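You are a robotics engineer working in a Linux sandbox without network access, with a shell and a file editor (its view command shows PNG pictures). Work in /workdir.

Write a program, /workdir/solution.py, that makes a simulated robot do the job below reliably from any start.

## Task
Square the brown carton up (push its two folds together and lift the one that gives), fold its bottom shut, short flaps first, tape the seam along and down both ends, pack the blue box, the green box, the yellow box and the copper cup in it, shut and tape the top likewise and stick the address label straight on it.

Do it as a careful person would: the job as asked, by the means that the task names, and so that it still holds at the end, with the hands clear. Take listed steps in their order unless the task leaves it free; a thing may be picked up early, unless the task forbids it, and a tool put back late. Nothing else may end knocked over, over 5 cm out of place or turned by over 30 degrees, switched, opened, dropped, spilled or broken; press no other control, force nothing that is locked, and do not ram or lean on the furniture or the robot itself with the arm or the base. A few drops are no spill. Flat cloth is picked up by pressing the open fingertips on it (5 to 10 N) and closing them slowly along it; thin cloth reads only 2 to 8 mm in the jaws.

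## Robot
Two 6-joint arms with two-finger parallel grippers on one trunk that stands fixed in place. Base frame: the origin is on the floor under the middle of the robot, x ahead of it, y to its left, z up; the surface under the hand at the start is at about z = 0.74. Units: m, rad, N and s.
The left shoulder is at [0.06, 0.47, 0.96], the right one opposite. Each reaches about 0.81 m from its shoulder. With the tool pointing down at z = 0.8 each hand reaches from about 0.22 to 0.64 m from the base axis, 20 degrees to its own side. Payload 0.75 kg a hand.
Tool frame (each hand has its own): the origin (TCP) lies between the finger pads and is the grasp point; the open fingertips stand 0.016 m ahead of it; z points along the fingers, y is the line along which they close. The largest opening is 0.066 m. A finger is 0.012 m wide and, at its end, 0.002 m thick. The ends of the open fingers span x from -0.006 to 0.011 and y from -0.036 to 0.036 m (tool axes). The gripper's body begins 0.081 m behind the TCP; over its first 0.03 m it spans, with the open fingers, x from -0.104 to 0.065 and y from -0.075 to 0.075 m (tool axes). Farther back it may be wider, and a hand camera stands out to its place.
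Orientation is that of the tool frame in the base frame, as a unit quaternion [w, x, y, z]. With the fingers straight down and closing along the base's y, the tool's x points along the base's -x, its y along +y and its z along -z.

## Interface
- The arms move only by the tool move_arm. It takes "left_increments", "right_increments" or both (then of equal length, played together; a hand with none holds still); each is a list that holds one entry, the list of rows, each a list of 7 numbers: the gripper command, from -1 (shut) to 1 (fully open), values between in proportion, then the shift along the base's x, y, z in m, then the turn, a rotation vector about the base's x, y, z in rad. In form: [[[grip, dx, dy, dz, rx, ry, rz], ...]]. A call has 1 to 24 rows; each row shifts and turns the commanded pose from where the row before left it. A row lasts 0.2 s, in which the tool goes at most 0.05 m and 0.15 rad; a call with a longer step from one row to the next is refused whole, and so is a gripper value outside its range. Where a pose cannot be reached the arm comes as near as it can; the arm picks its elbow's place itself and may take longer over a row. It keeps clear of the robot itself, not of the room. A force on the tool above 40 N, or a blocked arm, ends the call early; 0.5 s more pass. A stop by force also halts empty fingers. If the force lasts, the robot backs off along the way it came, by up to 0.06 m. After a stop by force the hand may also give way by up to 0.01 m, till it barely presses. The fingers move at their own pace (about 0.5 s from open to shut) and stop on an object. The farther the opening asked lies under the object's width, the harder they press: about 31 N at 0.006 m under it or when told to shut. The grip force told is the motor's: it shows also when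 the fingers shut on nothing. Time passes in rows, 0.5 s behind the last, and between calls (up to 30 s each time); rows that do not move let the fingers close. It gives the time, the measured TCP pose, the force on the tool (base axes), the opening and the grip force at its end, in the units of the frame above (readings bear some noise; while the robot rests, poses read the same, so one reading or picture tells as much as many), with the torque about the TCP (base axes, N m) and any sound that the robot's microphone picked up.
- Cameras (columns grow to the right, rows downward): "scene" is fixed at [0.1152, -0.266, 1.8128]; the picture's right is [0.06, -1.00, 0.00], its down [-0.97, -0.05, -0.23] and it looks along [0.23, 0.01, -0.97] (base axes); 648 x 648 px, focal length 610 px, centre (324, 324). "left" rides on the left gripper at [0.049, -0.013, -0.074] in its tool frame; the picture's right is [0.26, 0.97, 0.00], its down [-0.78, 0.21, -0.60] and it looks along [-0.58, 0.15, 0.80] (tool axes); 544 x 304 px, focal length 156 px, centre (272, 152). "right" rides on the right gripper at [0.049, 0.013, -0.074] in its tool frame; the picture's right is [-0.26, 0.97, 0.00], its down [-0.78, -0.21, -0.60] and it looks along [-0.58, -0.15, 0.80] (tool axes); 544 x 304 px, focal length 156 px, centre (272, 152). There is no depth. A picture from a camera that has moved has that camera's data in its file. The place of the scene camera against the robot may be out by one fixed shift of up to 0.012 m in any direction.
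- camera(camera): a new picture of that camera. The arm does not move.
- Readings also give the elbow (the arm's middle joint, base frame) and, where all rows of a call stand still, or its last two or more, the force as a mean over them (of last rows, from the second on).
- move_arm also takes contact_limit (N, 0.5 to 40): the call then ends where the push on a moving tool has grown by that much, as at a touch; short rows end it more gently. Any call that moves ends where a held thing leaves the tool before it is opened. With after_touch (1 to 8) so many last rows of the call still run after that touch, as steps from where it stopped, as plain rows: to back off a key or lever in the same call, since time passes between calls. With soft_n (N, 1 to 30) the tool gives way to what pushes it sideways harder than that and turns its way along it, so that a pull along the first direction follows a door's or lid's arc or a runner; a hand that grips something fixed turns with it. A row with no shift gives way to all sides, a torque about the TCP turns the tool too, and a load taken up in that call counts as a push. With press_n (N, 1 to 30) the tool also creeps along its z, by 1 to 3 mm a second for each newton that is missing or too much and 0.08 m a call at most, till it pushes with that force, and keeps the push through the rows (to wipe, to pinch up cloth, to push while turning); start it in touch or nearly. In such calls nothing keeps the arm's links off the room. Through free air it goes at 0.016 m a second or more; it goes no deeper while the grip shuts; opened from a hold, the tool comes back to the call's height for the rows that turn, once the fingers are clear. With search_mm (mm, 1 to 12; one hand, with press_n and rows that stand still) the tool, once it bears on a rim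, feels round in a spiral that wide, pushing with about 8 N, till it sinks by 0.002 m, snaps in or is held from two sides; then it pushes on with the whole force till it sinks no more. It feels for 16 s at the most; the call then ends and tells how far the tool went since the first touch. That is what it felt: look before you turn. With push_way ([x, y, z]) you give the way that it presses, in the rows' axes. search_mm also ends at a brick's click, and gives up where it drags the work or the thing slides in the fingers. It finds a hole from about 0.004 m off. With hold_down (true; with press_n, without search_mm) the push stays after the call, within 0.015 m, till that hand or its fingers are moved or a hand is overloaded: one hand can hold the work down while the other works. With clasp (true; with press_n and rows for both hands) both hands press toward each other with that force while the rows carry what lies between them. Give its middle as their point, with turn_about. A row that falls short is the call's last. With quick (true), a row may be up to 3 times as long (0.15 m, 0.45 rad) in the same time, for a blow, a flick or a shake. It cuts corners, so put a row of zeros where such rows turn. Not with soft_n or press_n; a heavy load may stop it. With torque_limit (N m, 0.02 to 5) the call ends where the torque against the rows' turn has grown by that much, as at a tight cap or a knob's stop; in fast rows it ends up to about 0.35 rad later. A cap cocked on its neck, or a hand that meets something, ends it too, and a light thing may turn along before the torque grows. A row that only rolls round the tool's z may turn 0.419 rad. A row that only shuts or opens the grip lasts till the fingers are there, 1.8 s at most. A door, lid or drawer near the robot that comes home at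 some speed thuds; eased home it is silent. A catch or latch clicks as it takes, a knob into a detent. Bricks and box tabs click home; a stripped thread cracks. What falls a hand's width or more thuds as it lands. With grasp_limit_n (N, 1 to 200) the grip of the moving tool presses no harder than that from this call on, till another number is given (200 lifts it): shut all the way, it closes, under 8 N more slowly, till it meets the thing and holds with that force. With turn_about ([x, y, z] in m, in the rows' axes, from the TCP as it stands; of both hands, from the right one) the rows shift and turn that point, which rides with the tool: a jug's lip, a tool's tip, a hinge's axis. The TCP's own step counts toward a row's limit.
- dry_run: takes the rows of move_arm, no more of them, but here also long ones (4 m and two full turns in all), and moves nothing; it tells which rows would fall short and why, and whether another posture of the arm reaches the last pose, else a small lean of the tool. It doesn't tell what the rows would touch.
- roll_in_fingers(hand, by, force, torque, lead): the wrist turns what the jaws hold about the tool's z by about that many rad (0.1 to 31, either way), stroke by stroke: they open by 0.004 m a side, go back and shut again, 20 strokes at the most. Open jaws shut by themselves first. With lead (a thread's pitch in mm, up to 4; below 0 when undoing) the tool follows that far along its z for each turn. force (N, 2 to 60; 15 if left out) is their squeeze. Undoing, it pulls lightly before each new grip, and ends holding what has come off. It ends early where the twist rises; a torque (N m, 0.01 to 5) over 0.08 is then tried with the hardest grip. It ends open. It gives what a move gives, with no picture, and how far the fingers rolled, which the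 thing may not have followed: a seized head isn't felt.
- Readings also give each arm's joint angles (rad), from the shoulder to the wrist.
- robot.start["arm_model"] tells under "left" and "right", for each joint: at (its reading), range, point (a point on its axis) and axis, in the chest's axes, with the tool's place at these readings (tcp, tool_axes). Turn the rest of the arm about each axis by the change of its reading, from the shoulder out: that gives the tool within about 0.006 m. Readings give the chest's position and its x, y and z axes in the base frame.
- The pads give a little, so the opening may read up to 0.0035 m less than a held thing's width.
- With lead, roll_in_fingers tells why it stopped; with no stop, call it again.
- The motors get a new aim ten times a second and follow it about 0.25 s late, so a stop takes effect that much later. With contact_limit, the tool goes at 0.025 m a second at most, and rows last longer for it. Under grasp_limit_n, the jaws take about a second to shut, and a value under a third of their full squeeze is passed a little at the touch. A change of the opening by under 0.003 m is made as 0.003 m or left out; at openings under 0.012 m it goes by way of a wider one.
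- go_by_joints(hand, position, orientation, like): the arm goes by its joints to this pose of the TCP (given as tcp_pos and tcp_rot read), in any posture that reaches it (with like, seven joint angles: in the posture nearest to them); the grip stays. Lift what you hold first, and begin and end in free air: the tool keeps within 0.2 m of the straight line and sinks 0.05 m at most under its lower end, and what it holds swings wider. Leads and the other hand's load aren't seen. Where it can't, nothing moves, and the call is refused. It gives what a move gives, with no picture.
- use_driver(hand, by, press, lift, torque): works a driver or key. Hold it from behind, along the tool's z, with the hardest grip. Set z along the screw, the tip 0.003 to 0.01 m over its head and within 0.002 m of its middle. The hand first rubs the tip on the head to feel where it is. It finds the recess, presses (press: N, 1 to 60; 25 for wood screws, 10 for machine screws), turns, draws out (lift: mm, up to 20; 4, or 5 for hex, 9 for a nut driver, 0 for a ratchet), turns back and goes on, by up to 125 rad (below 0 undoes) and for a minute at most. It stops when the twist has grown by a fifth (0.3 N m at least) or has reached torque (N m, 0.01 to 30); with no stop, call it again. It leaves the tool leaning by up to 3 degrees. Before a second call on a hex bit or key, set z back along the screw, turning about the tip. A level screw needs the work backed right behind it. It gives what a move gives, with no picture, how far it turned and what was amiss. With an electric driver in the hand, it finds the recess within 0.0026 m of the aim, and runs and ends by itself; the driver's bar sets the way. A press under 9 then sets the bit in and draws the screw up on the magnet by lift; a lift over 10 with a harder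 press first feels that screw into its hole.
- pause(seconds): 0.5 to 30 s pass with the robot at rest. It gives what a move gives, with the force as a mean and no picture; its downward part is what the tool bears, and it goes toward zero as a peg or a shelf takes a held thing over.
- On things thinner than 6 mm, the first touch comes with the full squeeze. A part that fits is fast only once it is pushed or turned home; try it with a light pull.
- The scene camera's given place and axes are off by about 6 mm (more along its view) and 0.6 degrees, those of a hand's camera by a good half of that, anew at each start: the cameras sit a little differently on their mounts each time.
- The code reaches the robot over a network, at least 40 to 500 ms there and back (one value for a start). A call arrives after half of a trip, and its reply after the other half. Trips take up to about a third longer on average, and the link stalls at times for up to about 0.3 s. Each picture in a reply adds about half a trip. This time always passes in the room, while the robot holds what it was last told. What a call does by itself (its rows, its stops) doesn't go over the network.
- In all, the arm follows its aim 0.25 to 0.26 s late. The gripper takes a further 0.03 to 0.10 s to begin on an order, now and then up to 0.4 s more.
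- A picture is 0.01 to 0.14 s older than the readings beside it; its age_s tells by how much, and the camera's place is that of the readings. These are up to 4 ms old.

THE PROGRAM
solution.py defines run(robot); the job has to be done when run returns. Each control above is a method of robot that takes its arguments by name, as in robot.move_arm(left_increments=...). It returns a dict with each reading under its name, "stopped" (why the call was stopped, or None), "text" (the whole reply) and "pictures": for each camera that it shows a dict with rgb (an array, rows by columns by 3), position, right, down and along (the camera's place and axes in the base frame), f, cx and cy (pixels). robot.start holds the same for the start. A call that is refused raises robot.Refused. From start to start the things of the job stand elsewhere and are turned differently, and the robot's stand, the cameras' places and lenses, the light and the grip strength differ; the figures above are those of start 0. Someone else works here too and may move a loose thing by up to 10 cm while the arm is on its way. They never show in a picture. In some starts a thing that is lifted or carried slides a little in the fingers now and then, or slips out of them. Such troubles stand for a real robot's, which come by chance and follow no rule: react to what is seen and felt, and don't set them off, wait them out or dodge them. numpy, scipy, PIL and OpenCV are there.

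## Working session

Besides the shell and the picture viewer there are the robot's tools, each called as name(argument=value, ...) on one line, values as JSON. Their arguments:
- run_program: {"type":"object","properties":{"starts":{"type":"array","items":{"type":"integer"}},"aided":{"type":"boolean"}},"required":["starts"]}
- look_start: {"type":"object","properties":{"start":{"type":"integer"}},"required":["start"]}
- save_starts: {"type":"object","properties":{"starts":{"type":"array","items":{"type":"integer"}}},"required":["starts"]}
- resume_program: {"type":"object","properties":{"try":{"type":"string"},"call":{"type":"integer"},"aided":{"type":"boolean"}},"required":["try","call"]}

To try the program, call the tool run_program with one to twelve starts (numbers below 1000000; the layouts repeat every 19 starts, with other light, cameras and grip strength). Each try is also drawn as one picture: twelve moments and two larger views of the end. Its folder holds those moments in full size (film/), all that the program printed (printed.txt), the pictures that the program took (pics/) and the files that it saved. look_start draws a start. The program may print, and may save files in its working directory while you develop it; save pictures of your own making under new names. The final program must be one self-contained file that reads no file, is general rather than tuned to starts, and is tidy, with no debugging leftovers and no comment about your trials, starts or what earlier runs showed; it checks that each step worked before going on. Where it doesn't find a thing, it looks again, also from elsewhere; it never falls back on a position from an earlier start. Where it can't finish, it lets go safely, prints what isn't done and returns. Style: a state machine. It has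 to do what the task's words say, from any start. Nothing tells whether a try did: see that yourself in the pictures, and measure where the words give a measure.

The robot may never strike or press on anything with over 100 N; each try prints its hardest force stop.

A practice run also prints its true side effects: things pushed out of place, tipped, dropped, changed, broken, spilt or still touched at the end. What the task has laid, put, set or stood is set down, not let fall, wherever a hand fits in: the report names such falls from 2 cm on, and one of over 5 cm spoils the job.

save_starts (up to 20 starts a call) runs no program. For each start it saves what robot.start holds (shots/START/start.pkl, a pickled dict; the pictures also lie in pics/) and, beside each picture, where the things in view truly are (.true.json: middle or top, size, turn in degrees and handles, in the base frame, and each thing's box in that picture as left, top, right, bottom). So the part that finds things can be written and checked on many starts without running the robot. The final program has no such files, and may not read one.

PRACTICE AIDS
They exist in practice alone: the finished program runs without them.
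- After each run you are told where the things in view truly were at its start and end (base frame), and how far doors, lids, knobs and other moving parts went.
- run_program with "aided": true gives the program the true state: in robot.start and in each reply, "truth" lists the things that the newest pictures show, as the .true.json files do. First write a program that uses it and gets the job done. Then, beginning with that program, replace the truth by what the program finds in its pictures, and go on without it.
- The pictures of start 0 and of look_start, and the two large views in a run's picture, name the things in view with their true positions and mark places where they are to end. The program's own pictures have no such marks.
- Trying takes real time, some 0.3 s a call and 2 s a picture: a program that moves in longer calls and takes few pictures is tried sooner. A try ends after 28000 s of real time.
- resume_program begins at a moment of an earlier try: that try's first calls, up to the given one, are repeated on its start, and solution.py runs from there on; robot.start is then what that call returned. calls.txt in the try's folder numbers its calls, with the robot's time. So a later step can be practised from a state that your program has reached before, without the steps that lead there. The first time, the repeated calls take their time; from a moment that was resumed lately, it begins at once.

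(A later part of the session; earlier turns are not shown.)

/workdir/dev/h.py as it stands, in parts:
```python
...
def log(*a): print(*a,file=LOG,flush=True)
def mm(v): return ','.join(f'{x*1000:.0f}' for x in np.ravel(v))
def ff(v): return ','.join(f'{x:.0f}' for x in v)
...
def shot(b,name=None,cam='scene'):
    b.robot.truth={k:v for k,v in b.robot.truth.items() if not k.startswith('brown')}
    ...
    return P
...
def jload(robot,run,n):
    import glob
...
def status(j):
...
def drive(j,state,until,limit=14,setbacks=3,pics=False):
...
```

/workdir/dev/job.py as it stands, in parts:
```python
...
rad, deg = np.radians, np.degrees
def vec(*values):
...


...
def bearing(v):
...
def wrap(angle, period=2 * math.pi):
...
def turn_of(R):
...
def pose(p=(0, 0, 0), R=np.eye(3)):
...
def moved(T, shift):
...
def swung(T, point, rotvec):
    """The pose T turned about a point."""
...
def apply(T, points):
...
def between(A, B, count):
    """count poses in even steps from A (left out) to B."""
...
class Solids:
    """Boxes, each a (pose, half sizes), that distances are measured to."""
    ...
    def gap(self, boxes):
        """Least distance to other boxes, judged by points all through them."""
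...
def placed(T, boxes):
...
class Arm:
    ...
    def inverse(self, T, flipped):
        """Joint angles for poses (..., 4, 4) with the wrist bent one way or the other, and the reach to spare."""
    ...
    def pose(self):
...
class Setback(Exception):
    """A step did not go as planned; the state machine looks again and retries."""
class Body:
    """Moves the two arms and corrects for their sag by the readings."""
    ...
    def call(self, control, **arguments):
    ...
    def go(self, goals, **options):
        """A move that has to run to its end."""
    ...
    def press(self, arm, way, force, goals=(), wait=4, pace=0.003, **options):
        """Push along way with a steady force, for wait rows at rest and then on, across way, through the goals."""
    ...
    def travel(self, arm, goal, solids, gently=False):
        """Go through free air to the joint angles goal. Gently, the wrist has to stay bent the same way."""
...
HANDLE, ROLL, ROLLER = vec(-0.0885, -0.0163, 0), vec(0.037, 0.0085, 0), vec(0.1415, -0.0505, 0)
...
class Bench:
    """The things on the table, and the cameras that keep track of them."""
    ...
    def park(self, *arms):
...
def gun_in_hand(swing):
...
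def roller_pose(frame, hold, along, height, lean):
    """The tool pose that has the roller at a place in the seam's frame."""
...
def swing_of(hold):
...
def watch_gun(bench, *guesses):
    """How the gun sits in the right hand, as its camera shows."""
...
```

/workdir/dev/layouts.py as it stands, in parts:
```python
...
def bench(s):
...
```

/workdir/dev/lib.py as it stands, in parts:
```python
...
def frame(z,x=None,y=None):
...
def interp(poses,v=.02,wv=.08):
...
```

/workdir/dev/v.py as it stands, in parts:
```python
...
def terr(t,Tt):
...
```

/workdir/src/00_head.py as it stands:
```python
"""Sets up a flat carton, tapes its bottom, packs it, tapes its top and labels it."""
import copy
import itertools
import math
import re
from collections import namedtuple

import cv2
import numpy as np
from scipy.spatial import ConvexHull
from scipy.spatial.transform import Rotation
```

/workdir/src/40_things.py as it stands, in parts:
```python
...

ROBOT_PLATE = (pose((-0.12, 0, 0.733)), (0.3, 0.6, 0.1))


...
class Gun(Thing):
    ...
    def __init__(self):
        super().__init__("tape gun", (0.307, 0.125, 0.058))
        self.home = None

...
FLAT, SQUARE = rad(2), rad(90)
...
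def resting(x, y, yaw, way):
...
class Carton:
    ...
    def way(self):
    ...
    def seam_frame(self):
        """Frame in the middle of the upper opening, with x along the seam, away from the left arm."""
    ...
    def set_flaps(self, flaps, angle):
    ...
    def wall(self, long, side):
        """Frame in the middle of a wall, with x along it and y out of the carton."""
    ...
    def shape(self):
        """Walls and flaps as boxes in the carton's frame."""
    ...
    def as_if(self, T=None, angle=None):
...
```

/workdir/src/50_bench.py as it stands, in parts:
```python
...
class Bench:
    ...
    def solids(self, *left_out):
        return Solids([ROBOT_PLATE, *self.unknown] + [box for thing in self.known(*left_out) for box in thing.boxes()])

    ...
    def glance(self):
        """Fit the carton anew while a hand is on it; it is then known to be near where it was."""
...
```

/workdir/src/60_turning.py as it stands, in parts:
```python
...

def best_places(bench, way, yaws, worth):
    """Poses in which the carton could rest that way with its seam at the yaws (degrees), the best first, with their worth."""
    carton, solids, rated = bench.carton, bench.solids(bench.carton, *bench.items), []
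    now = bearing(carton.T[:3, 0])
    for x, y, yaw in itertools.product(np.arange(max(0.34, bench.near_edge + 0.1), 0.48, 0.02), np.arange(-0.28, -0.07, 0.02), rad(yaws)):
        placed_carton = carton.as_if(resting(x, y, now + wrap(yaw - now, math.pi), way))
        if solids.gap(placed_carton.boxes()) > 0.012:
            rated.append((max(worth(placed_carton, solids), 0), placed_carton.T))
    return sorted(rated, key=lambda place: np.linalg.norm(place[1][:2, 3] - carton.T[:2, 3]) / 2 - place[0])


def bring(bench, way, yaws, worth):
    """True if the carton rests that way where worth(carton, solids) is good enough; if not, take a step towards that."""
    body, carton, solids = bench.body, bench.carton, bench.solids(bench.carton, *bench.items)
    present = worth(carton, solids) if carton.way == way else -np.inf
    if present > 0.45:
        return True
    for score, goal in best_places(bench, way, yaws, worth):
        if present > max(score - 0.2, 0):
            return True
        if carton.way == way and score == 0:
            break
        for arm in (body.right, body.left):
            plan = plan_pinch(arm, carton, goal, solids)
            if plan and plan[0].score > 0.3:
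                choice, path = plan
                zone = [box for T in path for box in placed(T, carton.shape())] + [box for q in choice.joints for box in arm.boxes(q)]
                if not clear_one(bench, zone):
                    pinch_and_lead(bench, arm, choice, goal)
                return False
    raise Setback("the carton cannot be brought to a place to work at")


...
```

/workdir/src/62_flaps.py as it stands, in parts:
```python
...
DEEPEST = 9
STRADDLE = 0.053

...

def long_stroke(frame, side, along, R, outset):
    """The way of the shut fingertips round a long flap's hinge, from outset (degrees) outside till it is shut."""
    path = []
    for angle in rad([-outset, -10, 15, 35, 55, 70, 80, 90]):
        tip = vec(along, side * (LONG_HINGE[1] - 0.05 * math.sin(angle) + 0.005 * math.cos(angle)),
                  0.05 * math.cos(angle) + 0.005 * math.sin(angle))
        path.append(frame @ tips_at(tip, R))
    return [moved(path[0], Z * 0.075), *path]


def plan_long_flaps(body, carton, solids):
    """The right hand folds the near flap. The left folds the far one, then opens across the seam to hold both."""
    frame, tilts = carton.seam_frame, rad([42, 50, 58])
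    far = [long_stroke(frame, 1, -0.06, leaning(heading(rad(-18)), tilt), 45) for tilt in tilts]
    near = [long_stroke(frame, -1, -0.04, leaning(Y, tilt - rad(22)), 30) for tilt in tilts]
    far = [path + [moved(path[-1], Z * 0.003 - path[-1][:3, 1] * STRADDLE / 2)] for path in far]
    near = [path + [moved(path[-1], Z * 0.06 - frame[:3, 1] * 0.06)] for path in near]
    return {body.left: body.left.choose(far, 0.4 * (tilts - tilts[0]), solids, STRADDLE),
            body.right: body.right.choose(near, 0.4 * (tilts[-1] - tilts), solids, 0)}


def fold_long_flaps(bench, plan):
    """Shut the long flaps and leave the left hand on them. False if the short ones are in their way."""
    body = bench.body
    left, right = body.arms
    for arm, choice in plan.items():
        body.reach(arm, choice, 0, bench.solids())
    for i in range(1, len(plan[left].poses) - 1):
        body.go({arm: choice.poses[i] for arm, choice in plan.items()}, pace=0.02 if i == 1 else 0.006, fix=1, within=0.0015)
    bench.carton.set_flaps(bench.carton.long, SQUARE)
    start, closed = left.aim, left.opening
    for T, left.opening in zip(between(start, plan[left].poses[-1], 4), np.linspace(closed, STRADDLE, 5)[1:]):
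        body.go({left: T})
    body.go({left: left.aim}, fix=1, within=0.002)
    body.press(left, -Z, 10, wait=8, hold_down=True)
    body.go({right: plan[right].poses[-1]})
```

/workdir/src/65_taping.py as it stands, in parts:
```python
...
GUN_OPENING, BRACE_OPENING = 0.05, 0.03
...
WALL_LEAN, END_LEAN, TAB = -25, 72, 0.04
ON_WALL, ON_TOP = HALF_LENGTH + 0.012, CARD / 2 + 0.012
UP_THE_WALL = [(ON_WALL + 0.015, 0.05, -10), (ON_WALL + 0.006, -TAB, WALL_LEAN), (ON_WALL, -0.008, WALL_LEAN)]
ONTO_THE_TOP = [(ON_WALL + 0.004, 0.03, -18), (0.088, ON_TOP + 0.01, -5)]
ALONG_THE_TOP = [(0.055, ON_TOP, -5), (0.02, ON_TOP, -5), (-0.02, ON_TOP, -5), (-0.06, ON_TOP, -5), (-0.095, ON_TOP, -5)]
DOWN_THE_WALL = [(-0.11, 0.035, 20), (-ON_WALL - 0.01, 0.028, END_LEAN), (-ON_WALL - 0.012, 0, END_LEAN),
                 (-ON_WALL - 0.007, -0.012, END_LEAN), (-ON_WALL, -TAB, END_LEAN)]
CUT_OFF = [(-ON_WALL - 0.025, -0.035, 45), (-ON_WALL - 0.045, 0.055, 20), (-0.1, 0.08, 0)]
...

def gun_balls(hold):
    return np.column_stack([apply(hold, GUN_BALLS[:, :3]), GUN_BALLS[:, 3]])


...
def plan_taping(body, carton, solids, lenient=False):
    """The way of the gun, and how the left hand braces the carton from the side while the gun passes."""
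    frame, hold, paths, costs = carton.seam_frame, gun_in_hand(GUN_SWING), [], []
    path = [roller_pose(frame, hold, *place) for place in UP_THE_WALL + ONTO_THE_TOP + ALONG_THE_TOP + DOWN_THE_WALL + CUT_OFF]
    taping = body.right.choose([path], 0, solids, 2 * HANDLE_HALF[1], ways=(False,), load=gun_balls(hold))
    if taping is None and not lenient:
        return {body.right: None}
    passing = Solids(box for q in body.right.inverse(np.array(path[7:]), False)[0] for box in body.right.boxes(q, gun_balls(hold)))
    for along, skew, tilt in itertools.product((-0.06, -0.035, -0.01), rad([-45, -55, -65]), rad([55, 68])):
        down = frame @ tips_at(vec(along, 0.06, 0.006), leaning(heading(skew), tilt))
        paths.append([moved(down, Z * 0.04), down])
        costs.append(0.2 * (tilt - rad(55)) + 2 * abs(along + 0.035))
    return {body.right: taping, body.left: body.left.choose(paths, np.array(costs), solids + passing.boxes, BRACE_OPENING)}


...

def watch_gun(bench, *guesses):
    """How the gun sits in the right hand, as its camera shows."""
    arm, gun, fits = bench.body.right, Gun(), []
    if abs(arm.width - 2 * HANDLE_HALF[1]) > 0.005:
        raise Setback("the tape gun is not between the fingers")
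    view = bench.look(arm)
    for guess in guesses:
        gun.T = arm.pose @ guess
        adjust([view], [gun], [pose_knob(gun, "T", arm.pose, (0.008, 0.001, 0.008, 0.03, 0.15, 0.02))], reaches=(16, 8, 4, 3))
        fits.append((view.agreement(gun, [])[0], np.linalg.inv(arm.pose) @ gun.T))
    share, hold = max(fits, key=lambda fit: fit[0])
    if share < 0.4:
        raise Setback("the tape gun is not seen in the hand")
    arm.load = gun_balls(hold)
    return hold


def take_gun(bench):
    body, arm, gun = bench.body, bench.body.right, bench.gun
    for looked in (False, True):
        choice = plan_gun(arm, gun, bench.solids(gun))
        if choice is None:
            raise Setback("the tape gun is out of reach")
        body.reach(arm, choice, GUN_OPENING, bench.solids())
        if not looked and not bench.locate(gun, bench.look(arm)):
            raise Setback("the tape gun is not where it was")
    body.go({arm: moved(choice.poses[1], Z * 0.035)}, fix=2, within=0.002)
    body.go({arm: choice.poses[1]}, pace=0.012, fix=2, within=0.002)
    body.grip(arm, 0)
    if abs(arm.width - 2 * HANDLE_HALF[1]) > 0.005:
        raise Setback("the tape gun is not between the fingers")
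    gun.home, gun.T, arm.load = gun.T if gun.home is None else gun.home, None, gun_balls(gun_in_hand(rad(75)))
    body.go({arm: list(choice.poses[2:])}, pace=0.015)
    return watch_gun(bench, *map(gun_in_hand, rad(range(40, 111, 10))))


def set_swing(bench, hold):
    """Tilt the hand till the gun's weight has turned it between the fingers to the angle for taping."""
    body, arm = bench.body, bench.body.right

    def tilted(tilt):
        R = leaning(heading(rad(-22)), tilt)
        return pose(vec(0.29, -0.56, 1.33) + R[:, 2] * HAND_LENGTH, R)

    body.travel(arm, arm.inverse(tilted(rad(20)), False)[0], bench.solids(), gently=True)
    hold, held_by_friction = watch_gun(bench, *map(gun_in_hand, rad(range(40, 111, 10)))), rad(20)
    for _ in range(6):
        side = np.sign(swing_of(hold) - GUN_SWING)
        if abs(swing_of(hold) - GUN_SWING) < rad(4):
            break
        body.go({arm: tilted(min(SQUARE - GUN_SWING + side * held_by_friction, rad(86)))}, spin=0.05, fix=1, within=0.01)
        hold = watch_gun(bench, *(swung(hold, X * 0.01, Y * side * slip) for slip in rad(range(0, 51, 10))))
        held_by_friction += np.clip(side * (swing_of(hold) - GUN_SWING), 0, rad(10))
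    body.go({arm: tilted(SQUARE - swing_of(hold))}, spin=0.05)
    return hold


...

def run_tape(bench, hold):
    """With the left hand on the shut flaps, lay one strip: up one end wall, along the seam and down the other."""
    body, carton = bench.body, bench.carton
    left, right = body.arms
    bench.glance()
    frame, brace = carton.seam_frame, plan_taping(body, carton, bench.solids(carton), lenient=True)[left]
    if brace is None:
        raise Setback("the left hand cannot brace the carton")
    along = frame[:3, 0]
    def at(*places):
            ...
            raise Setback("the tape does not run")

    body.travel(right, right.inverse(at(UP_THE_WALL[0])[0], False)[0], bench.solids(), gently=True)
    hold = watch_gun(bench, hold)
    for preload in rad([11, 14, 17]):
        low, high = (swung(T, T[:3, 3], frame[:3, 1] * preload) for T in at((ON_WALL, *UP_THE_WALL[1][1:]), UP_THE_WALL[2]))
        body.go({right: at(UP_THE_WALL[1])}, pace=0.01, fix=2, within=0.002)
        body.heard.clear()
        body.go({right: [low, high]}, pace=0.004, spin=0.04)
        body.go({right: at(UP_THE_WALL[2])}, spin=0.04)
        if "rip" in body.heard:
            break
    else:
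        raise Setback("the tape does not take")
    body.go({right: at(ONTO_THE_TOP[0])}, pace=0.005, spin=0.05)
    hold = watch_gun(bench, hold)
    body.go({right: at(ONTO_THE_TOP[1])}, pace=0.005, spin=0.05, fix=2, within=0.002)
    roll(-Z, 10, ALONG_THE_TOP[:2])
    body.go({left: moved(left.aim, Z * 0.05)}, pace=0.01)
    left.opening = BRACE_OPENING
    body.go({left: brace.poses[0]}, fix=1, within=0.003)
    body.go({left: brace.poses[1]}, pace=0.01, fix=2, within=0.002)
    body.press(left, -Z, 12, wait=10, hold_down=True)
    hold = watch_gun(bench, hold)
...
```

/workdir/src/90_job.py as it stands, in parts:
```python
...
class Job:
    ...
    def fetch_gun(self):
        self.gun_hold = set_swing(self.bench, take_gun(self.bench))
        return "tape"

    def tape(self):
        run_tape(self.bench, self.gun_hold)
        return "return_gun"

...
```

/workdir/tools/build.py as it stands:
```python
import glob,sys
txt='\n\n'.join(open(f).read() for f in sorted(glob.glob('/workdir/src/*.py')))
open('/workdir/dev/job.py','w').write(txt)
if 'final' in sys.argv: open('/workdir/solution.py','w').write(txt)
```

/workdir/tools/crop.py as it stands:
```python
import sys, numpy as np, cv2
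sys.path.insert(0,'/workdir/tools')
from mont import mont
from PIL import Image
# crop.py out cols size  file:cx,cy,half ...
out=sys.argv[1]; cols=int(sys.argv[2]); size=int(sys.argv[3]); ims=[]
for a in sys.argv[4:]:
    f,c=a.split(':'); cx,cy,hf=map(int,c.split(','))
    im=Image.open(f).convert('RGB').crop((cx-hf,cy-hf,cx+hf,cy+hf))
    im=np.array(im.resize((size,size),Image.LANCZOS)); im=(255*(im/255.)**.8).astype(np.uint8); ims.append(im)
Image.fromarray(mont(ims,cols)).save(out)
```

```bash
cd /workdir
python3 - <<'E'
def sub(p,a,b,n=1):
    p='/workdir/src/'+p; s=open(p).read(); assert a in s,(p,a); open(p,'w').write(s.replace(a,b) if n==0 else s.replace(a,b,n))
sub('40_things.py',"ROBOT_PLATE = (pose((-0.12, 0, 0.733)), (0.3, 0.6, 0.1))","ROBOT_PLATE = (pose((-0.12, 0, 0.733)), (0.3, 0.6, 0.1))\nROBOT_POST = (pose((-0.29, 0, 1.2)), (0.09, 0.08, 0.5))")
sub('50_bench.py',"Solids([ROBOT_PLATE, *self.unknown]","Solids([ROBOT_PLATE, ROBOT_POST, *self.unknown]")
sub('62_flaps.py','''def long_stroke(frame, side, along, R, outset):
    """The way of the shut fingertips round a long flap's hinge, from outset (degrees) outside till it is shut."""
    path = []
    for angle in rad([-outset, -10, 15, 35, 55, 70, 80, 90]):
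        tip = vec(along, side''','''def long_stroke(frame, side, onwards, R, outset):
    """The way of the shut fingertips round a long flap's hinge, from outset (degrees) outside till it is shut.
    Both hands push at one place along the seam, so that the carton does not turn; at the end they may go onwards."""
    path = []
    for angle in rad([-outset, -10, 15, 35, 55, 70, 80, 90]):
        tip = vec(np.interp(deg(angle), (55, 90), (0, onwards)) - 0.055, side''')
sub('62_flaps.py',"long_stroke(frame, 1, -0.06,","long_stroke(frame, 1, 0,")
sub('62_flaps.py',"long_stroke(frame, -1, -0.04,","long_stroke(frame, -1, 0.02,")
sub('62_flaps.py','''    bench.carton.set_flaps(bench.carton.long, SQUARE)
    start, closed = left.aim, left.opening
    for T, left.opening in zip(between(start, plan[left].poses[-1], 4), np.linspace(closed, STRADDLE, 5)[1:]):
''','''    planned = carton.seam_frame
    carton.set_flaps(carton.long, SQUARE)
    bench.glance()
    astride = moved(plan[left].poses[-1], planned[:3, 1] * (apply(np.linalg.inv(planned), apply(carton.seam_frame, X * -0.06))[1]))
    for T, left.opening in zip(between(left.aim, astride, 4), np.linspace(0, STRADDLE, 5)[1:]):
''')
sub('62_flaps.py','''    """Shut the long flaps and leave the left hand on them. False if the short ones are in their way."""
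    body = bench.body
''','''    """Shut the long flaps and leave the left hand on them."""
    body, carton = bench.body, bench.carton
''')
sub('65_taping.py','''        body.go({right: [low, high]}, pace=0.004, spin=0.04)
        body.go({right: at(UP_THE_WALL[2])}, spin=0.04)
''','''        body.go({right: [low, high, *at(ONTO_THE_TOP[0])]}, pace=0.004, spin=0.04)
''')
sub('65_taping.py','''    body.go({right: at(ONTO_THE_TOP[0])}, pace=0.005, spin=0.05)
''','')
sub('65_taping.py',"(ON_WALL + 0.004, 0.03, -18)","(ON_WALL + 0.006, 0.035, -22)")
sub('65_taping.py',"(0.008, 0.001, 0.008, 0.03, 0.15, 0.02)","(0.008, 0.002, 0.008, 0.05, 0.15, 0.05)")
sub('60_turning.py',open('/workdir/src/60_turning.py').read().split('def best_places')[1].split('def bring')[0],'''(bench, way, yaws, worth):
    """Poses in which the carton could rest that way with its seam at the yaws (degrees), and their worth.
    The best come first: those that are near and amid other good ones."""
    carton, solids = bench.carton, bench.solids(bench.carton, *bench.items)
    now = bearing(carton.T[:3, 0])
    spans = np.arange(max(0.32, bench.near_edge + 0.08), 0.5, 0.02), np.arange(-0.3, -0.05, 0.02), rad(yaws)
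    poses = [resting(x, y, now + wrap(yaw - now, math.pi), way) for x, y, yaw in itertools.product(*spans)]
    scores = np.array([max(worth(carton.as_if(T), solids), 0) if solids.gap(placed(T, carton.shape())) > 0.012 else 0 for T in poses])
    around = uniform_filter(scores.reshape([len(span) for span in spans]), 3, mode=("constant", "constant", "nearest")).ravel()
    rank = np.minimum(scores, around) - np.array([np.linalg.norm(T[:2, 3] - carton.T[:2, 3]) for T in poses]) / 2
    return [(scores[i], poses[i]) for i in np.argsort(-rank) if scores[i] > 0]


''')
sub('00_head.py',"from scipy.spatial import","from scipy.ndimage import uniform_filter\nfrom scipy.spatial import")
E
python3 tools/build.py; cat > /tmp/t22.py <<'E'
import sys; sys.path.insert(0,'/workdir/dev'); from v import *
j=off('088',434); w=j.bench; b=j.body; C=w.carton
t0=time.time(); P=best_places(w,BOTTOM_UP,range(-54,-29,4),j.sealing_worth); print(time.time()-t0,len(P),w.near_edge,w.leaflet.T[:2,3])
for s,T in P[:6]: print('%.2f'%s,mm(T[:2,3]),deg(bearing(T[:3,0])))
for yaw in range(-54,-29,8):
  print(yaw)
  for x in np.arange(.32,.47,.02): print('%.2f'%x,' '.join('%d'%min(9,10*sum(s for s,T in P if abs(T[0,3]-x)<.009 and abs(T[1,3]-y)<.001 and abs(deg(bearing(T[:3,0]))-yaw)<1)) for y in np.arange(-.3,-.05,.02)))
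E
python3 /tmp/t22.py
```

```text
8.92238187789917 101 0.18800000000000008 [ 0.58 -0.41]
0.81 360,-220 -46.00000000000001
0.86 360,-220 -42.00000000000001
0.94 360,-200 -42.00000000000001
0.79 360,-240 -46.00000000000001
0.90 360,-200 -46.00000000000001
0.94 360,-180 -42.00000000000001
-54
0.32 0 0 0 0 0 0 0 0 0 0 0 0 0
0.34 0 4 3 6 0 0 0 0 0 0 0 0 0
0.36 0 0 3 4 0 0 0 0 0 0 0 0 0
0.38 0 0 2 2 0 0 0 0 0 0 0 0 0
0.40 0 0 0 2 2 0 0 0 0 0 0 0 0
0.42 0 0 0 0 3 0 0 0 0 0 0 0 0
0.44 0 0 0 0 0 0 0 0 0 0 0 0 0
0.46 0 0 0 0 0 0 0 0 0 0 0 0 0
-46
0.32 0 0 0 0 0 0 0 0 0 0 0 0 0
0.34 0 3 7 8 9 9 2 0 0 0 0 0 0
0.36 0 4 5 7 8 9 4 0 0 0 0 0 0
0.38 0 3 4 7 7 8 5 0 0 0 0 0 0
0.40 0 0 4 4 6 7 7 0 0 0 0 0 0
0.42 0 0 0 0 0 0 0 0 0 0 0 0 0
0.44 0 0 0 0 0 0 0 0 0 0 0 0 0
0.46 0 0 0 0 0 0 0 0 0 0 0 0 0
-38
0.32 0 0 0 0 0 0 0 0 0 0 0 0 0
0.34 0 3 3 8 9 9 9 9 6 0 0 0 0
0.36 0 2 2 5 6 6 7 7 6 2 0 0 0
0.38 0 0 0 0 0 0 0 0 0 0 0 0 0
0.40 0 0 0 0 0 0 0 0 0 0 0 0 0
0.42 0 0 0 0 0 0 0 0 0 0 0 0 0
0.44 0 0 0 0 0 0 0 0 0 0 0 0 0
0.46 0 0 0 0 0 0 0 0 0 0 0 0 0
-30
0.32 0 0 0 0 0 0 0 0 0 0 0 0 0
0.34 0 0 0 0 0 0 0 0 0 0 0 0 0
0.36 0 0 0 0 0 0 0 0 0 0 0 0 0
0.38 0 0 0 0 0 0 0 0 0 0 0 0 0
0.40 0 0 0 0 0 0 0 0 0 0 0 0 0
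0.42 0 0 0 0 0 0 0 0 0 0 0 0 0
0.44 0 0 0 0 0 0 0 0 0 0 0 0 0
0.46 0 0 0 0 0 0 0 0 0 0 0 0 0
```

```bash
cd /workdir; cat >> dev/h.py <<'E'
def watch_log():
    wg=J.watch_gun
    def watch(bench,*g):
        h=wg(bench,*g); a=bench.body.right; t=bench.body.robot.truth.get('red tape gun'); T=a.pose@h; G=np.linalg.inv(bench.carton.seam_frame)@T
        log('   gun',bench.body.robot.n,'swing %.0f'%deg(swing_of(h)),'rv',ff(deg(turn_of(h[:3,:3]@gun_in_hand(swing_of(h))[:3,:3].T))),'roller',mm(apply(G,ROLLER)),'err',mm(T[:3,3]-t['centre']) if t else None,'w',mm([a.width]))
        return h
    J.watch_gun=watch
E
cat > solution.py <<'E'
import sys; sys.path.insert(0,'/workdir/dev'); from h import *
def run(robot):
    j,s=jload(robot,'088',434); watch_log()
    drive(j,s,['check_tape'],limit=9,setbacks=1); j.bench.park(); shot(j.body,'e'); log(status(j))
E
```

```text
(no output)
```

resume_program(try="088_start0", call=434, aided=true)

```text
start 0: the program ran to its end; ended at 746 s after 156 calls; force stops 0; side effects: none; picture: runs/094_start0/film.png
truly, at the start (base frame, m): brown carton middle [0.371, -0.263, 0.742], turned -81.0 degrees; blue box middle [0.393, 0.156, 0.756], turned 113.0 degrees; brown carton inside top [0.327, -0.271, 0.818], turned -81.0 degrees; green box middle [0.287, -0.033, 0.754], turned 15.0 degrees; yellow box middle [0.393, -0.022, 0.752], turned 109.0 degrees; copper cup middle [0.239, 0.062, 0.761], turned 165.0 degrees; address label middle [0.525, 0.078, 0.815], turned -94.0 degrees; brown carton back wall middle [0.395, -0.411, 0.751], turned to 178.0 degrees (shut 90.0, open 0.0); brown carton back bottom flap middle [0.308, -0.426, 0.751], turned to 0.0 degrees (shut 90.0, open 0.0); brown carton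 back top flap middle [0.483, -0.396, 0.751], turned to 0.0 degrees (shut 90.0, open 0.0); red tape gun middle [0.397, -0.602, 0.769], turned 6.0 degrees; brown carton front bottom flap middle [0.283, -0.278, 0.742], turned to 0.0 degrees (shut 90.0, open 0.0); label feeder middle [0.551, 0.076, 0.777], turned -94.0 degrees; brown carton front top flap middle [0.458, -0.249, 0.742], turned to 0.0 degrees (shut 90.0, open 0.0); brown carton left wall middle [0.365, -0.229, 0.748], turned to 2.0 degrees (shut 90.0, open 0.0); brown carton left bottom flap middle [0.281, -0.243, 0.748], turned to 0.0 degrees (shut 90.0, open 0.0)
truly, at the end (base frame, m): brown carton middle [0.326, -0.298, 0.866], turned -41.0 degrees; blue box middle [0.393, 0.156, 0.756], turned 113.0 degrees; brown carton inside top [0.377, -0.24, 0.911], turned -41.0 degrees; green box middle [0.317, 0.132, 0.754], turned 120.0 degrees; yellow box middle [0.413, 0.034, 0.752], turned 90.0 degrees; copper cup middle [0.239, 0.062, 0.761], turned 165.0 degrees; address label middle [0.525, 0.078, 0.815], turned -94.0 degrees; brown carton front bottom flap middle [0.351, -0.269, 0.917], turned to 90.1 degrees (shut 90.0, open 0.0); brown carton right bottom flap middle [0.429, -0.288, 0.913], turned to 90.0 degrees (shut 90.0, open 0.0); red tape gun middle [0.4, -0.601, 0.769], turned 6.0 degrees; brown carton right wall middle [0.459, -0.312, 0.866], turned to 92.1 degrees (shut 90.0, open 0.0); brown carton left bottom flap middle [0.32, -0.189, 0.913], turned to 90.0 degrees (shut 90.0, open 0.0)
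truly, parts that move: brown carton back wall turns from 90 (shut) to 0 (open) degrees: 178 at the start, 86.9 to 178 on the way, 87.9 at the end; brown carton back bottom flap turns from 90 (shut) to 0 (open) degrees: 0 at the start, -6.3 to 90.3 on the way, 90.3 at the end; brown carton back top flap turns from 90 (shut) to 0 (open) degrees: 0 at the start, 0 to 5.7 on the way, 0.7 at the end; brown carton front bottom flap turns from 90 (shut) to 0 (open) degrees: 0 at the start, -1 to 90.3 on the way, 90.1 at the end; brown carton front top flap turns from 90 (shut) to 0 (open) degrees: 0 at the start, 0 to 5 on the way, 1.1 at the end; brown carton left wall turns from 90 (shut) to 0 (open) degrees: 2 at the start, 2 to 93.1 on the way, 92.1 at the end; brown carton left bottom flap turns from 90 (shut) to 0 (open) degrees: 0 at the start, 0 to 151.9 on the way, 90 at the end; brown carton right bottom flap turns from 90 (shut) to 0 (open) degrees: -0 at the start, -0 to 150.5 on the way, 90 at the end
```

```bash
cd /workdir; cd $(ls -d runs/*|tail -1); pwd; cat log.txt; tail -3 printed.txt
```

```text
/workdir/runs/094_start0
434 fold_long
    441 seen C(334,-165) y-89 r0 a88/87 s90,90,0,0 l-3,1,-1,1 [lb96 rb97] err cart(-4,1;-0)
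462 fold_long
    466 seen C(358,-219) y-45 r0 a88/88 s90,90,0,0 l-2,-0,-1,1 [lb89 rb89] err cart(-3,2;-0)
502 fetch_gun
   gun 518 swing 58 rv 1,0,2 roller 371,-214,-82 err -4,1,2 w 22
   gun 521 swing 58 rv 0,0,2 roller 159,-258,-18 err -5,3,-1 w 22
   gun 524 swing 60 rv 1,0,2 roller 444,-155,111 err -3,1,-1 w 22
   gun 526 swing 55 rv -2,-0,1 roller 470,-137,160 err -7,7,-3 w 22
   gun 528 swing 45 rv -1,-0,0 roller 475,-141,189 err -8,6,-3 w 22
529 tape
   gun 532 swing 48 rv -1,-0,-0 roller 148,3,44 err -4,1,-0 w 22
    535 ['heard: rip']
   gun 537 swing 49 rv 2,0,-3 roller 139,2,8 err -4,1,1 w 22
    540 ['heard: snap, rip, rip, rip']
    541 ['heard: rip']
    546 ['heard: rip']
   gun 548 swing 49 rv -2,-0,1 roller -7,1,11 err -3,2,-1 w 22
    549 ['heard: rip']
    550 ['heard: rip, rip']
    551 ['heard: rip, rip']
   gun 557 swing 50 rv 1,0,3 roller -135,7,34 err -3,2,-2 w 22
    561 ['heard: rip, rip']
    563 ['heard: snap']
565 return_gun
587 END check_tape cart(-9,8;-0) labe(-0,4;0) tape(-5,1;-0) gree(-1,2;0) yell(-1,4;-0) blue(-1,5;0) copp(-2,3;24) leaf(-0,1;0)
C(368,-232) y-41 r0 a93/92 s90,90,0,0 l90,90,-1,4 [fb90 lb90 rb90] err cart(-9,8;-0)
```

```bash
cd /workdir; cd runs/094_start0; python3 /workdir/tools/crop.py /workdir/view/a.png 1 560 p_e.png:300,320,85; cat calls.txt | sed -n '/^53[0-9]\|^54[01]/p' | tr '\n' ';'
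```

```text
530 615.6 s camera;531 620.9 s move_arm;532 620.9 s camera;533 624.3 s move_arm;534 625.1 s move_arm;535 630.5 s move_arm;536 631.5 s move_arm;537 631.6 s camera;538 636.8 s move_arm;539 637.5 s move_arm;540 642.1 s move_arm;541 645.3 s move_arm;
```

View /workdir/view/a.png

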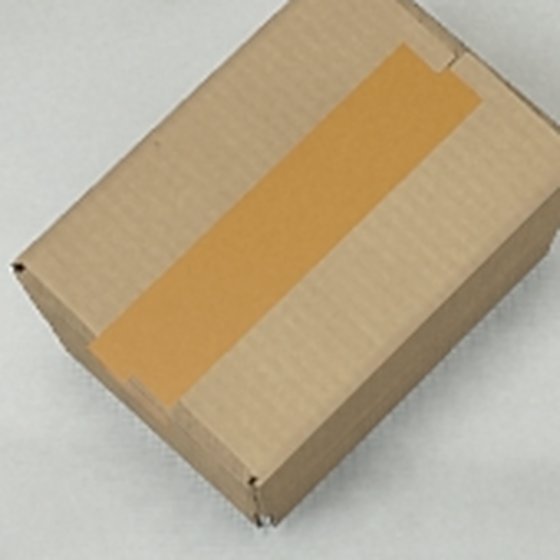

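```bash
cd /workdir; cat > solution.py <<'E'
import sys; sys.path.insert(0,'/workdir/dev'); from h import *
def run(robot):
    j,s=jload(robot,'094',529); bench=j.bench; body=j.body; left,right=body.arms; hold=j.gun_hold
    bench.glance(); frame=bench.carton.seam_frame
    def at(*places): return [roller_pose(frame, hold, *place) for place in places]
    def where():
        h=watch_gun(bench,hold); return apply(np.linalg.inv(frame)@right.pose@h,ROLLER)
    body.travel(right, right.inverse(at(UP_THE_WALL[0])[0], False)[0], bench.solids(), gently=True)
    hold=watch_gun(bench,hold); body.robot.take=lambda r:None
    import h; h.LOG=open('log2.txt','w'); out=open('log.txt','w')
    def say(*a): print(*a,body.heard[:],file=out,flush=True); body.heard.clear()
    for g,roll in ((.035,.025),(.05,.025),(.07,.025),(-.012,.03),(-.03,.04),(.03,.008)):
        body.go({right:at((.09,.04,-5),(.09,ON_TOP+.008,-5))},pace=.01,fix=2,within=.002); body.heard.clear()
        body.press(right,-Z,10,wait=10,hold_down=True); a=where(); say('g',g,'land',mm(a))
        body.press(right,-Z,10,[moved(right.aim,-frame[:3,0]*roll)],wait=1,hold_down=True); b=where(); say('  rolled',mm(b))
        body.go({right:moved(right.aim,Z*.025)},pace=.008); hold=watch_gun(bench,hold)
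        body.go({right:at((b[0]-g,ON_TOP+.012,-5))},pace=.006,fix=2,within=.002); say('  over',mm(where()))
        body.press(right,-Z,10,wait=10,hold_down=True); say('  again',mm(where()))
        body.press(right,-Z,10,[moved(right.aim,-frame[:3,0]*.015)],wait=1,hold_down=True); say('  rolled',mm(where()))
        if g in(.035,.07): shot(body,f'g{g}')
        for z in (.05,.08,.11,.14):
            body.go({right:at((.05,z,-5))},pace=.01,fix=1)
            if body.heard: say('  up',mm(where())); break
        hold=watch_gun(bench,hold)
E
```

```text
(no output)
```

resume_program(try="094_start0", call=529)

```text
start 0: the program ran to its end; ended at 770 s after 137 calls; force stops 0; side effects: spares carton back bottom is still touched; spares carton front bottom is still touched; spares tape gun is still touched; picture: runs/095_start0/film.png
truly, at the start (base frame, m): brown carton middle [0.371, -0.263, 0.742], turned -81.0 degrees; blue box middle [0.393, 0.156, 0.756], turned 113.0 degrees; brown carton inside top [0.327, -0.271, 0.818], turned -81.0 degrees; green box middle [0.287, -0.033, 0.754], turned 15.0 degrees; yellow box middle [0.393, -0.022, 0.752], turned 109.0 degrees; copper cup middle [0.239, 0.062, 0.761], turned 165.0 degrees; address label middle [0.525, 0.078, 0.815], turned -94.0 degrees; brown carton back wall middle [0.395, -0.411, 0.751], turned to 178.0 degrees (shut 90.0, open 0.0); brown carton back bottom flap middle [0.308, -0.426, 0.751], turned to 0.0 degrees (shut 90.0, open 0.0); brown carton back top flap middle [0.483, -0.396, 0.751], turned to 0.0 degrees (shut 90.0, open 0.0); red tape gun middle [0.397, -0.602, 0.769], turned 6.0 degrees; brown carton front bottom flap middle [0.283, -0.278,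 0.742], turned to 0.0 degrees (shut 90.0, open 0.0); label feeder middle [0.551, 0.076, 0.777], turned -94.0 degrees; brown carton front top flap middle [0.458, -0.249, 0.742], turned to 0.0 degrees (shut 90.0, open 0.0); brown carton left wall middle [0.365, -0.229, 0.748], turned to 2.0 degrees (shut 90.0, open 0.0); brown carton left bottom flap middle [0.281, -0.243, 0.748], turned to 0.0 degrees (shut 90.0, open 0.0)
truly, at the end (base frame, m): brown carton middle [0.321, -0.29, 0.866], turned -41.0 degrees; blue box middle [0.393, 0.156, 0.756], turned 113.0 degrees; brown carton inside top [0.371, -0.232, 0.911], turned -41.0 degrees; green box middle [0.317, 0.132, 0.754], turned 120.0 degrees; yellow box middle [0.413, 0.034, 0.752], turned 90.0 degrees; copper cup middle [0.239, 0.062, 0.761], turned 165.0 degrees; address label middle [0.525, 0.078, 0.815], turned -94.0 degrees; brown carton left bottom flap middle [0.315, -0.181, 0.913], turned to 90.2 degrees (shut 90.0, open 0.0); brown carton left wall middle [0.286, -0.156, 0.866], turned to 92.0 degrees (shut 90.0, open 0.0); brown carton back bottom flap middle [0.393, -0.2, 0.917], turned to 90.3 degrees (shut 90.0, open 0.0); brown carton front bottom flap middle [0.346, -0.261, 0.917], turned to 90.3 degrees (shut 90.0, open 0.0); red tape gun middle [0.453, -0.309, 1.168], turned 160.0 degrees; brown carton back wall middle [0.418, -0.171, 0.866], turned to 88.0 degrees (shut 90.0, open 0.0); brown carton right bottom flap middle [0.424, -0.28, 0.913], turned to 90.1 degrees (shut 90.0, open 0.0); brown carton left top flap middle [0.286, -0.157, 0.781], turned to 0.0 degrees (shut 90.0, open 0.0); brown carton back top flap middle [0.417, -0.172, 0.778], turned to 1.7 degrees (shut 90.0, open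 0.0)
truly, parts that move: brown carton back wall turns from 90 (shut) to 0 (open) degrees: 178 at the start, 87.6 to 178 on the way, 88 at the end; brown carton back bottom flap turns from 90 (shut) to 0 (open) degrees: 0 at the start, -1.9 to 90.3 on the way, 90.3 at the end; brown carton back top flap turns from 90 (shut) to 0 (open) degrees: 0 at the start, 0 to 5.7 on the way, 1.7 at the end; brown carton front bottom flap turns from 90 (shut) to 0 (open) degrees: 0 at the start, -0.8 to 90.3 on the way, 90.3 at the end; brown carton front top flap turns from 90 (shut) to 0 (open) degrees: 0 at the start, -0.8 to 5 on the way, 3.4 at the end; brown carton left wall turns from 90 (shut) to 0 (open) degrees: 2 at the start, 2 to 92.4 on the way, 92 at the end; brown carton left bottom flap turns from 90 (shut) to 0 (open) degrees: 0 at the start, 0 to 96.1 on the way, 90.2 at the end; brown carton right bottom flap turns from 90 (shut) to 0 (open) degrees: 97.1 at the start, 88.8 to 97.1 on the way, 90.1 at the end
```

```bash
cd /workdir; cd $(ls -d runs/*|tail -1); pwd; cat log.txt | tr -d "'"; tail -3 printed.txt
```

```text
/workdir/runs/095_start0
g 0.035 land 86,9,11 [rip]
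  rolled 63,9,10 [rip]
  over 24,-3,23 []
  again 23,6,10 [rip]
  rolled 11,7,10 [rip]
  up 48,-2,112 [snap]
g 0.05 land 86,2,11 [rip]
  rolled 64,6,10 [rip]
  over 11,-1,25 []
  again 11,6,11 [rip]
  rolled -2,8,11 [rip]
  up 52,-5,110 [snap]
g 0.07 land 88,2,11 [rip]
  rolled 66,4,11 [rip]
  over -6,-3,25 []
  again -7,4,10 [snap, rip]
  rolled -20,0,11 [rip]
  up 51,-6,80 [snap]
g -0.012 land 88,5,11 [rip]
  rolled 61,6,11 [rip]
  over 76,7,24 [rip]
  again 73,15,10 [rip]
  rolled 59,11,11 []
  up 53,-2,50 [rip]
g -0.03 land 86,9,10 [rip]
  rolled 49,8,10 [rip, rip]
  over 80,-2,25 []
  again 76,8,10 [rip]
  rolled 62,9,10 []
  up 49,-3,47 [rip]
g 0.03 land 86,8,10 [rip]
  rolled 80,8,10 []
  over 46,-1,25 [rip]
  again 45,7,10 [rip]
  rolled 33,9,10 [rip]
  up 51,-9,113 [snap]
```

```bash
cd /workdir
python3 - <<'E'
p='/workdir/src/65_taping.py'; s=open(p).read()
s=s[:s.index('def run_tape')]+'''class Strip:
    """One strip of tape, up one end wall, along the seam and down the other, laid while the left hand holds the flaps.
    The tape sticks where the roller presses, which is heard as a rip; between two such places it may span 5 cm."""

    def __init__(self, bench):
        self.bench, self.body, self.arm = bench, bench.body, bench.body.right
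        self.frame = self.roller = None

    def look(self):
        """Find the carton, and the gun in the hand, anew: both give way under the roller's push."""
        self.bench.glance()
        self.frame = self.bench.carton.seam_frame
        self.roller = apply(np.linalg.inv(self.frame) @ self.arm.pose @ watch_gun(self.bench), ROLLER)

    def at(self, *places):
        return [roller_pose(self.frame, self.bench.gun.hold, *place) for place in places]

    def rips(self):
        heard, self.body.heard = self.body.heard, []
        if "snap" in heard:
            raise Setback("the tape has parted")
        return heard.count("rip")

    def roll(self, way, force, places):
        for i, T in enumerate(self.at(*places)):
            if not self.body.press(self.arm, way, force, [T], wait=2 if i else 8, hold_down=True):
                raise Setback("the tape gun met something")
        if not self.rips():
            raise Setback("the tape does not run")

    def up_the_wall(self):
        """The gun is too springy sideways to be pushed on the wall by a shift; the hand twists it on."""
        body, arm = self.body, self.arm
        body.travel(arm, arm.inverse(self.at(UP_THE_WALL[0])[0], False)[0], self.bench.solids(), gently=True)
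        self.look()
        body.go({arm: self.at(UP_THE_WALL[1])}, pace=0.01, fix=2, within=0.002)
        body.heard, twist = [], rad(9)
        for T in self.at(*UP_THE_WALL[2:]):
            while True:
                body.go({arm: swung(T, T[:3, 3], self.frame[:3, 1] * twist)}, pace=0.004, spin=0.03)
                body.call("pause", seconds=0.5)
                twist += rad(1.5)
                if self.rips():
                    break
                if twist > rad(20):
                    raise Setback("the tape does not take")
        body.go({arm: self.at(ONTO_THE_TOP[0])}, pace=0.004, spin=0.04, fix=1, within=0.004)

    def along_the_top(self):
        body, arm, left = self.body, self.arm, self.body.left
        self.look()
        body.go({arm: self.at(ONTO_THE_TOP[1])}, pace=0.005, spin=0.05, fix=2, within=0.002)
        self.roll(-Z, 10, ALONG_THE_TOP[:1])
        self.look()
        self.roll(-Z, 10, ALONG_THE_TOP[1:2])
        brace = plan_taping(body, self.bench.carton, self.bench.solids(self.bench.carton), lenient=True)[left]
        if brace is None:
            raise Setback("the left hand cannot brace the carton")
        body.go({left: moved(left.aim, Z * 0.05)}, pace=0.01)
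        left.opening = BRACE_OPENING
        body.go({left: brace.poses[0]}, fix=1, within=0.003)
        body.go({left: brace.poses[1]}, pace=0.01, fix=2, within=0.002)
        body.press(left, -Z, HOLDING_DOWN, wait=10, hold_down=True)
        for places in ALONG_THE_TOP[2:4], ALONG_THE_TOP[4:]:
            self.look()
            self.roll(-Z, 10, places)

    def down_the_wall(self):
        body, arm = self.body, self.arm
        body.go({arm: moved(arm.aim, Z * 0.025)}, pace=0.008)
        body.go({arm: self.at(*DOWN_THE_WALL[:2])}, pace=0.006, spin=0.05, fix=1, within=0.003)
        self.look()
        for T in self.at(*DOWN_THE_WALL[2:4]):
            body.go({arm: T}, pace=0.006, fix=2, within=0.002)
        self.rips()
        self.roll(self.frame[:3, 0], 8, DOWN_THE_WALL[4:])

    def cut(self):
        """Draw the gun away till the tape parts on its blade."""
        body, arm = self.body, self.arm
        body.go({arm: self.at(*CUT_OFF[:2])}, pace=0.006, spin=0.05)
        body.go({body.left: moved(body.left.aim, Z * 0.05)}, pace=0.01)
        body.go({arm: self.at(CUT_OFF[2])}, spin=0.06)
        if "snap" not in body.heard:
            raise Setback("the tape is not cut")
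'''
s=s.replace("UP_THE_WALL = [(ON_WALL + 0.015, 0.05, -10), (ON_WALL + 0.006, -TAB, WALL_LEAN), (ON_WALL, -0.008, WALL_LEAN)]","UP_THE_WALL = [(ON_WALL + 0.015, 0.05, -10), (ON_WALL + 0.006, -TAB - 0.008, WALL_LEAN), (ON_WALL, -TAB - 0.008, WALL_LEAN),\n               (ON_WALL, -0.008, WALL_LEAN)]")
s=s.replace("(0.088, ON_TOP + 0.01, -5)]","(0.098, ON_TOP + 0.01, -5)]")
s=s.replace("ALONG_THE_TOP = [(0.055, ON_TOP, -5), (0.02, ON_TOP, -5), (-0.02, ON_TOP, -5), (-0.06, ON_TOP, -5), (-0.095, ON_TOP, -5)]","ALONG_THE_TOP = [(along, ON_TOP, -5) for along in (0.065, 0.015, -0.025, -0.06, -0.1)]")
s=s.replace("np.array(path[7:])","np.array(path[8:])")
s=s.replace('''def watch_gun(bench, *guesses):
    """How the gun sits in the right hand, as its camera shows."""''','''def watch_gun(bench, guesses=()):
    """How the gun sits in the right hand, as its camera shows."""''')
s=s.replace("    for guess in guesses:\n        gun.T = arm.pose @ guess","    for guess in list(guesses) or [bench.gun.hold]:\n        gun.T = arm.pose @ guess")
s=s.replace("    arm.load = gun_balls(hold)\n    return hold","    bench.gun.hold, arm.load = hold, gun_balls(hold)\n    return hold")
s=s.replace("    return watch_gun(bench, *map(gun_in_hand, rad(range(40, 111, 10))))\n","    watch_gun(bench, ANY_HOLD)\n")
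s=s.replace("def set_swing(bench, hold):","def set_swing(bench):")
s=s.replace("watch_gun(bench, *map(gun_in_hand, rad(range(40, 111, 10)))), rad(20)","watch_gun(bench, ANY_HOLD), rad(20)")
s=s.replace("watch_gun(bench, *(swung(hold, X * 0.01, Y * side * slip) for slip in rad(range(0, 51, 10))))","watch_gun(bench, [swung(hold, X * 0.01, Y * side * slip) for slip in rad(range(0, 51, 10))])")
s=s.replace("spin=0.05)\n    return hold\n","spin=0.05)\n")
s=s.replace("def gun_balls(hold):","ANY_HOLD = [gun_in_hand(swing) for swing in rad(range(30, 111, 10))]\n\n\ndef gun_balls(hold):")
open(p,'w').write(s)
def sub(p,a,b,n=1):
    p='/workdir/src/'+p; s=open(p).read(); assert a in s,(p,a); open(p,'w').write(s.replace(a,b,n))
sub('40_things.py',"self.home = None","self.home = self.hold = None")
sub('62_flaps.py',"STRADDLE = 0.053","STRADDLE, HOLDING_DOWN = 0.053, 15")
sub('62_flaps.py',"body.press(left, -Z, 10, wait=8","body.press(left, -Z, HOLDING_DOWN, wait=8")
sub('90_job.py',"self.gun_hold = set_swing(self.bench, take_gun(self.bench))","take_gun(self.bench)\n        set_swing(self.bench)")
sub('90_job.py',"        run_tape(self.bench, self.gun_hold)\n","        strip = Strip(self.bench)\n        strip.look()\n        strip.up_the_wall()\n        strip.along_the_top()\n        strip.down_the_wall()\n        strip.cut()\n")
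E
python3 tools/build.py; cat > solution.py <<'E'
import sys; sys.path.insert(0,'/workdir/dev'); from h import *
def run(robot):
    j,s=jload(robot,'094',529); j.bench.gun.hold=j.gun_hold; watch_log()
    j.body.press(j.body.left, -Z, HOLDING_DOWN, wait=8, hold_down=True)
    gl=Bench.glance
    def glance(s): gl(s); log('   ',status(j)[:24],terr(s).split()[0])
    Bench.glance=glance
    g=Body.go
    def go(s,goals,**k):
        g(s,goals,**k)
        if k.get('spin')==.03: watch_gun(j.bench); J.watch_gun(j.bench); log('      M %.2f'%(s.right.moment@j.bench.carton.seam_frame[:3,1]))
    Body.go=go
    drive(j,s,['check_tape'],limit=9,setbacks=1); shot(j.body,'e'); log(status(j))
E
```

```text
(no output)
```

resume_program(try="094_start0", call=529, aided=true)

```text
start 0: the program ran to its end; ended at 758 s after 80 calls; force stops 0; side effects: none; picture: runs/096_start0/film.png
truly, at the start (base frame, m): brown carton middle [0.371, -0.263, 0.742], turned -81.0 degrees; blue box middle [0.393, 0.156, 0.756], turned 113.0 degrees; brown carton inside top [0.327, -0.271, 0.818], turned -81.0 degrees; green box middle [0.287, -0.033, 0.754], turned 15.0 degrees; yellow box middle [0.393, -0.022, 0.752], turned 109.0 degrees; copper cup middle [0.239, 0.062, 0.761], turned 165.0 degrees; address label middle [0.525, 0.078, 0.815], turned -94.0 degrees; brown carton back wall middle [0.395, -0.411, 0.751], turned to 178.0 degrees (shut 90.0, open 0.0); brown carton back bottom flap middle [0.308, -0.426, 0.751], turned to 0.0 degrees (shut 90.0, open 0.0); brown carton back top flap middle [0.483, -0.396, 0.751], turned to 0.0 degrees (shut 90.0, open 0.0); red tape gun middle [0.397, -0.602, 0.769], turned 6.0 degrees; brown carton front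 bottom flap middle [0.283, -0.278, 0.742], turned to 0.0 degrees (shut 90.0, open 0.0); label feeder middle [0.551, 0.076, 0.777], turned -94.0 degrees; brown carton front top flap middle [0.458, -0.249, 0.742], turned to 0.0 degrees (shut 90.0, open 0.0); brown carton left wall middle [0.365, -0.229, 0.748], turned to 2.0 degrees (shut 90.0, open 0.0); brown carton left bottom flap middle [0.281, -0.243, 0.748], turned to 0.0 degrees (shut 90.0, open 0.0)
truly, at the end (base frame, m): brown carton middle [0.327, -0.295, 0.866], turned -40.0 degrees; blue box middle [0.393, 0.156, 0.756], turned 113.0 degrees; brown carton inside top [0.376, -0.236, 0.911], turned -40.0 degrees; green box middle [0.317, 0.132, 0.754], turned 120.0 degrees; yellow box middle [0.413, 0.034, 0.752], turned 90.0 degrees; copper cup middle [0.239, 0.062, 0.761], turned 165.0 degrees; address label middle [0.525, 0.078, 0.815], turned -94.0 degrees; red tape gun middle [0.4, -0.602, 0.769], turned 6.0 degrees; brown carton front top flap middle [0.327, -0.294, 0.778], turned to 1.5 degrees (shut 90.0, open 0.0); brown carton right wall middle [0.46, -0.306, 0.866], turned to 92.0 degrees (shut 90.0, open 0.0); brown carton front bottom flap middle [0.351, -0.265, 0.917], turned to 90.2 degrees (shut 90.0, open 0.0); brown carton right bottom flap middle [0.43, -0.283, 0.913], turned to 90.0 degrees (shut 90.0, open 0.0); leaflet middle [0.681, -0.411, 0.873], turned -90.0 degrees; brown carton back bottom flap middle [0.397, -0.203, 0.917], turned to 90.3 degrees (shut 90.0, open 0.0); brown carton left bottom flap middle [0.319, -0.185, 0.913], turned to 90.0 degrees (shut 90.0, open 0.0)
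truly, parts that move: brown carton back wall turns from 90 (shut) to 0 (open) degrees: 178 at the start, 87.9 to 178 on the way, 88 at the end; brown carton back bottom flap turns from 90 (shut) to 0 (open) degrees: 0 at the start, 0 to 90.3 on the way, 90.3 at the end; brown carton back top flap turns from 90 (shut) to 0 (open) degrees: 0 at the start, 0 to 0 on the way, 0 at the end; brown carton front bottom flap turns from 90 (shut) to 0 (open) degrees: 0 at the start, 0 to 90.3 on the way, 90.2 at the end; brown carton front top flap turns from 90 (shut) to 0 (open) degrees: 0 at the start, 0 to 3.2 on the way, 1.5 at the end; brown carton left wall turns from 90 (shut) to 0 (open) degrees: 2 at the start, 2 to 92.1 on the way, 92 at the end; brown carton left bottom flap turns from 90 (shut) to 0 (open) degrees: 0 at the start, 0 to 90.3 on the way, 90 at the end; brown carton right bottom flap turns from 90 (shut) to 0 (open) degrees: 90 at the start, 90 to 90.3 on the way, 90 at the end
```

```bash
cd /workdir; cd $(ls -d runs/*|tail -1); pwd; cat log.txt | tr -d "'"; tail -3 printed.txt
```

```text
/workdir/runs/096_start0
530 tape
    C(368,-232) y-41 r0 a93/ cart(-3,2;-0)
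   gun 532 swing 47 rv 1,0,2 roller 290,-216,28 err -5,3,-0 w 22
    C(368,-232) y-41 r0 a93/ cart(-3,2;-0)
   gun 535 swing 49 rv -0,0,-0 roller 147,-1,45 err -4,1,-1 w 22
    538 [heard: rip]
   gun 540 swing 47 rv 3,0,-5 roller 126,-8,-49 err -4,1,0 w 23
      M -1.24
    542 [heard: rip]
   gun 544 swing 48 rv 3,0,-6 roller 125,-6,-10 err -4,1,0 w 23
      M -1.33
    C(368,-232) y-42 r0 a93/ cart(-3,1;-1)
   gun 549 swing 50 rv 2,0,-4 roller 123,11,40 err -4,1,-0 w 22
    553 [heard: rip, rip, rip]
    C(368,-232) y-42 r0 a93/ cart(-3,2;-1)
   gun 555 swing 50 rv -1,-0,1 roller 45,8,12 err -4,2,-1 w 22
    556 [heard: rip, rip]
    C(367,-232) y-41 r0 a92/ cart(-3,1;-0)
   gun 566 swing 50 rv -2,-0,1 roller 12,1,12 err -4,2,-1 w 22
    567 [heard: rip, rip]
    568 [heard: rip, rip]
    C(363,-233) y-41 r0 a92/ cart(-7,1;-0)
   gun 570 swing 50 rv -2,-0,1 roller -58,3,11 err -3,3,-1 w 22
    571 [heard: rip, rip]
    C(368,-232) y-41 r0 a92/ cart(-3,2;-0)
   gun 578 swing 50 rv 1,0,3 roller -139,-2,29 err -4,3,-3 w 22
    582 [heard: rip]
    584 [heard: snap]
586 return_gun
608 END check_tape cart(-10,6;-1) labe(-0,4;0) tape(-5,2;-0) gree(-1,2;0) yell(-1,4;-0) blue(-1,5;0) copp(-2,3;24) leaf(-0,1;0)
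C(368,-232) y-41 r0 a92/92 s90,90,0,0 l90,90,-1,3 [kb90 fb90 lb90 rb90] err cart(-10,6;-1)
```

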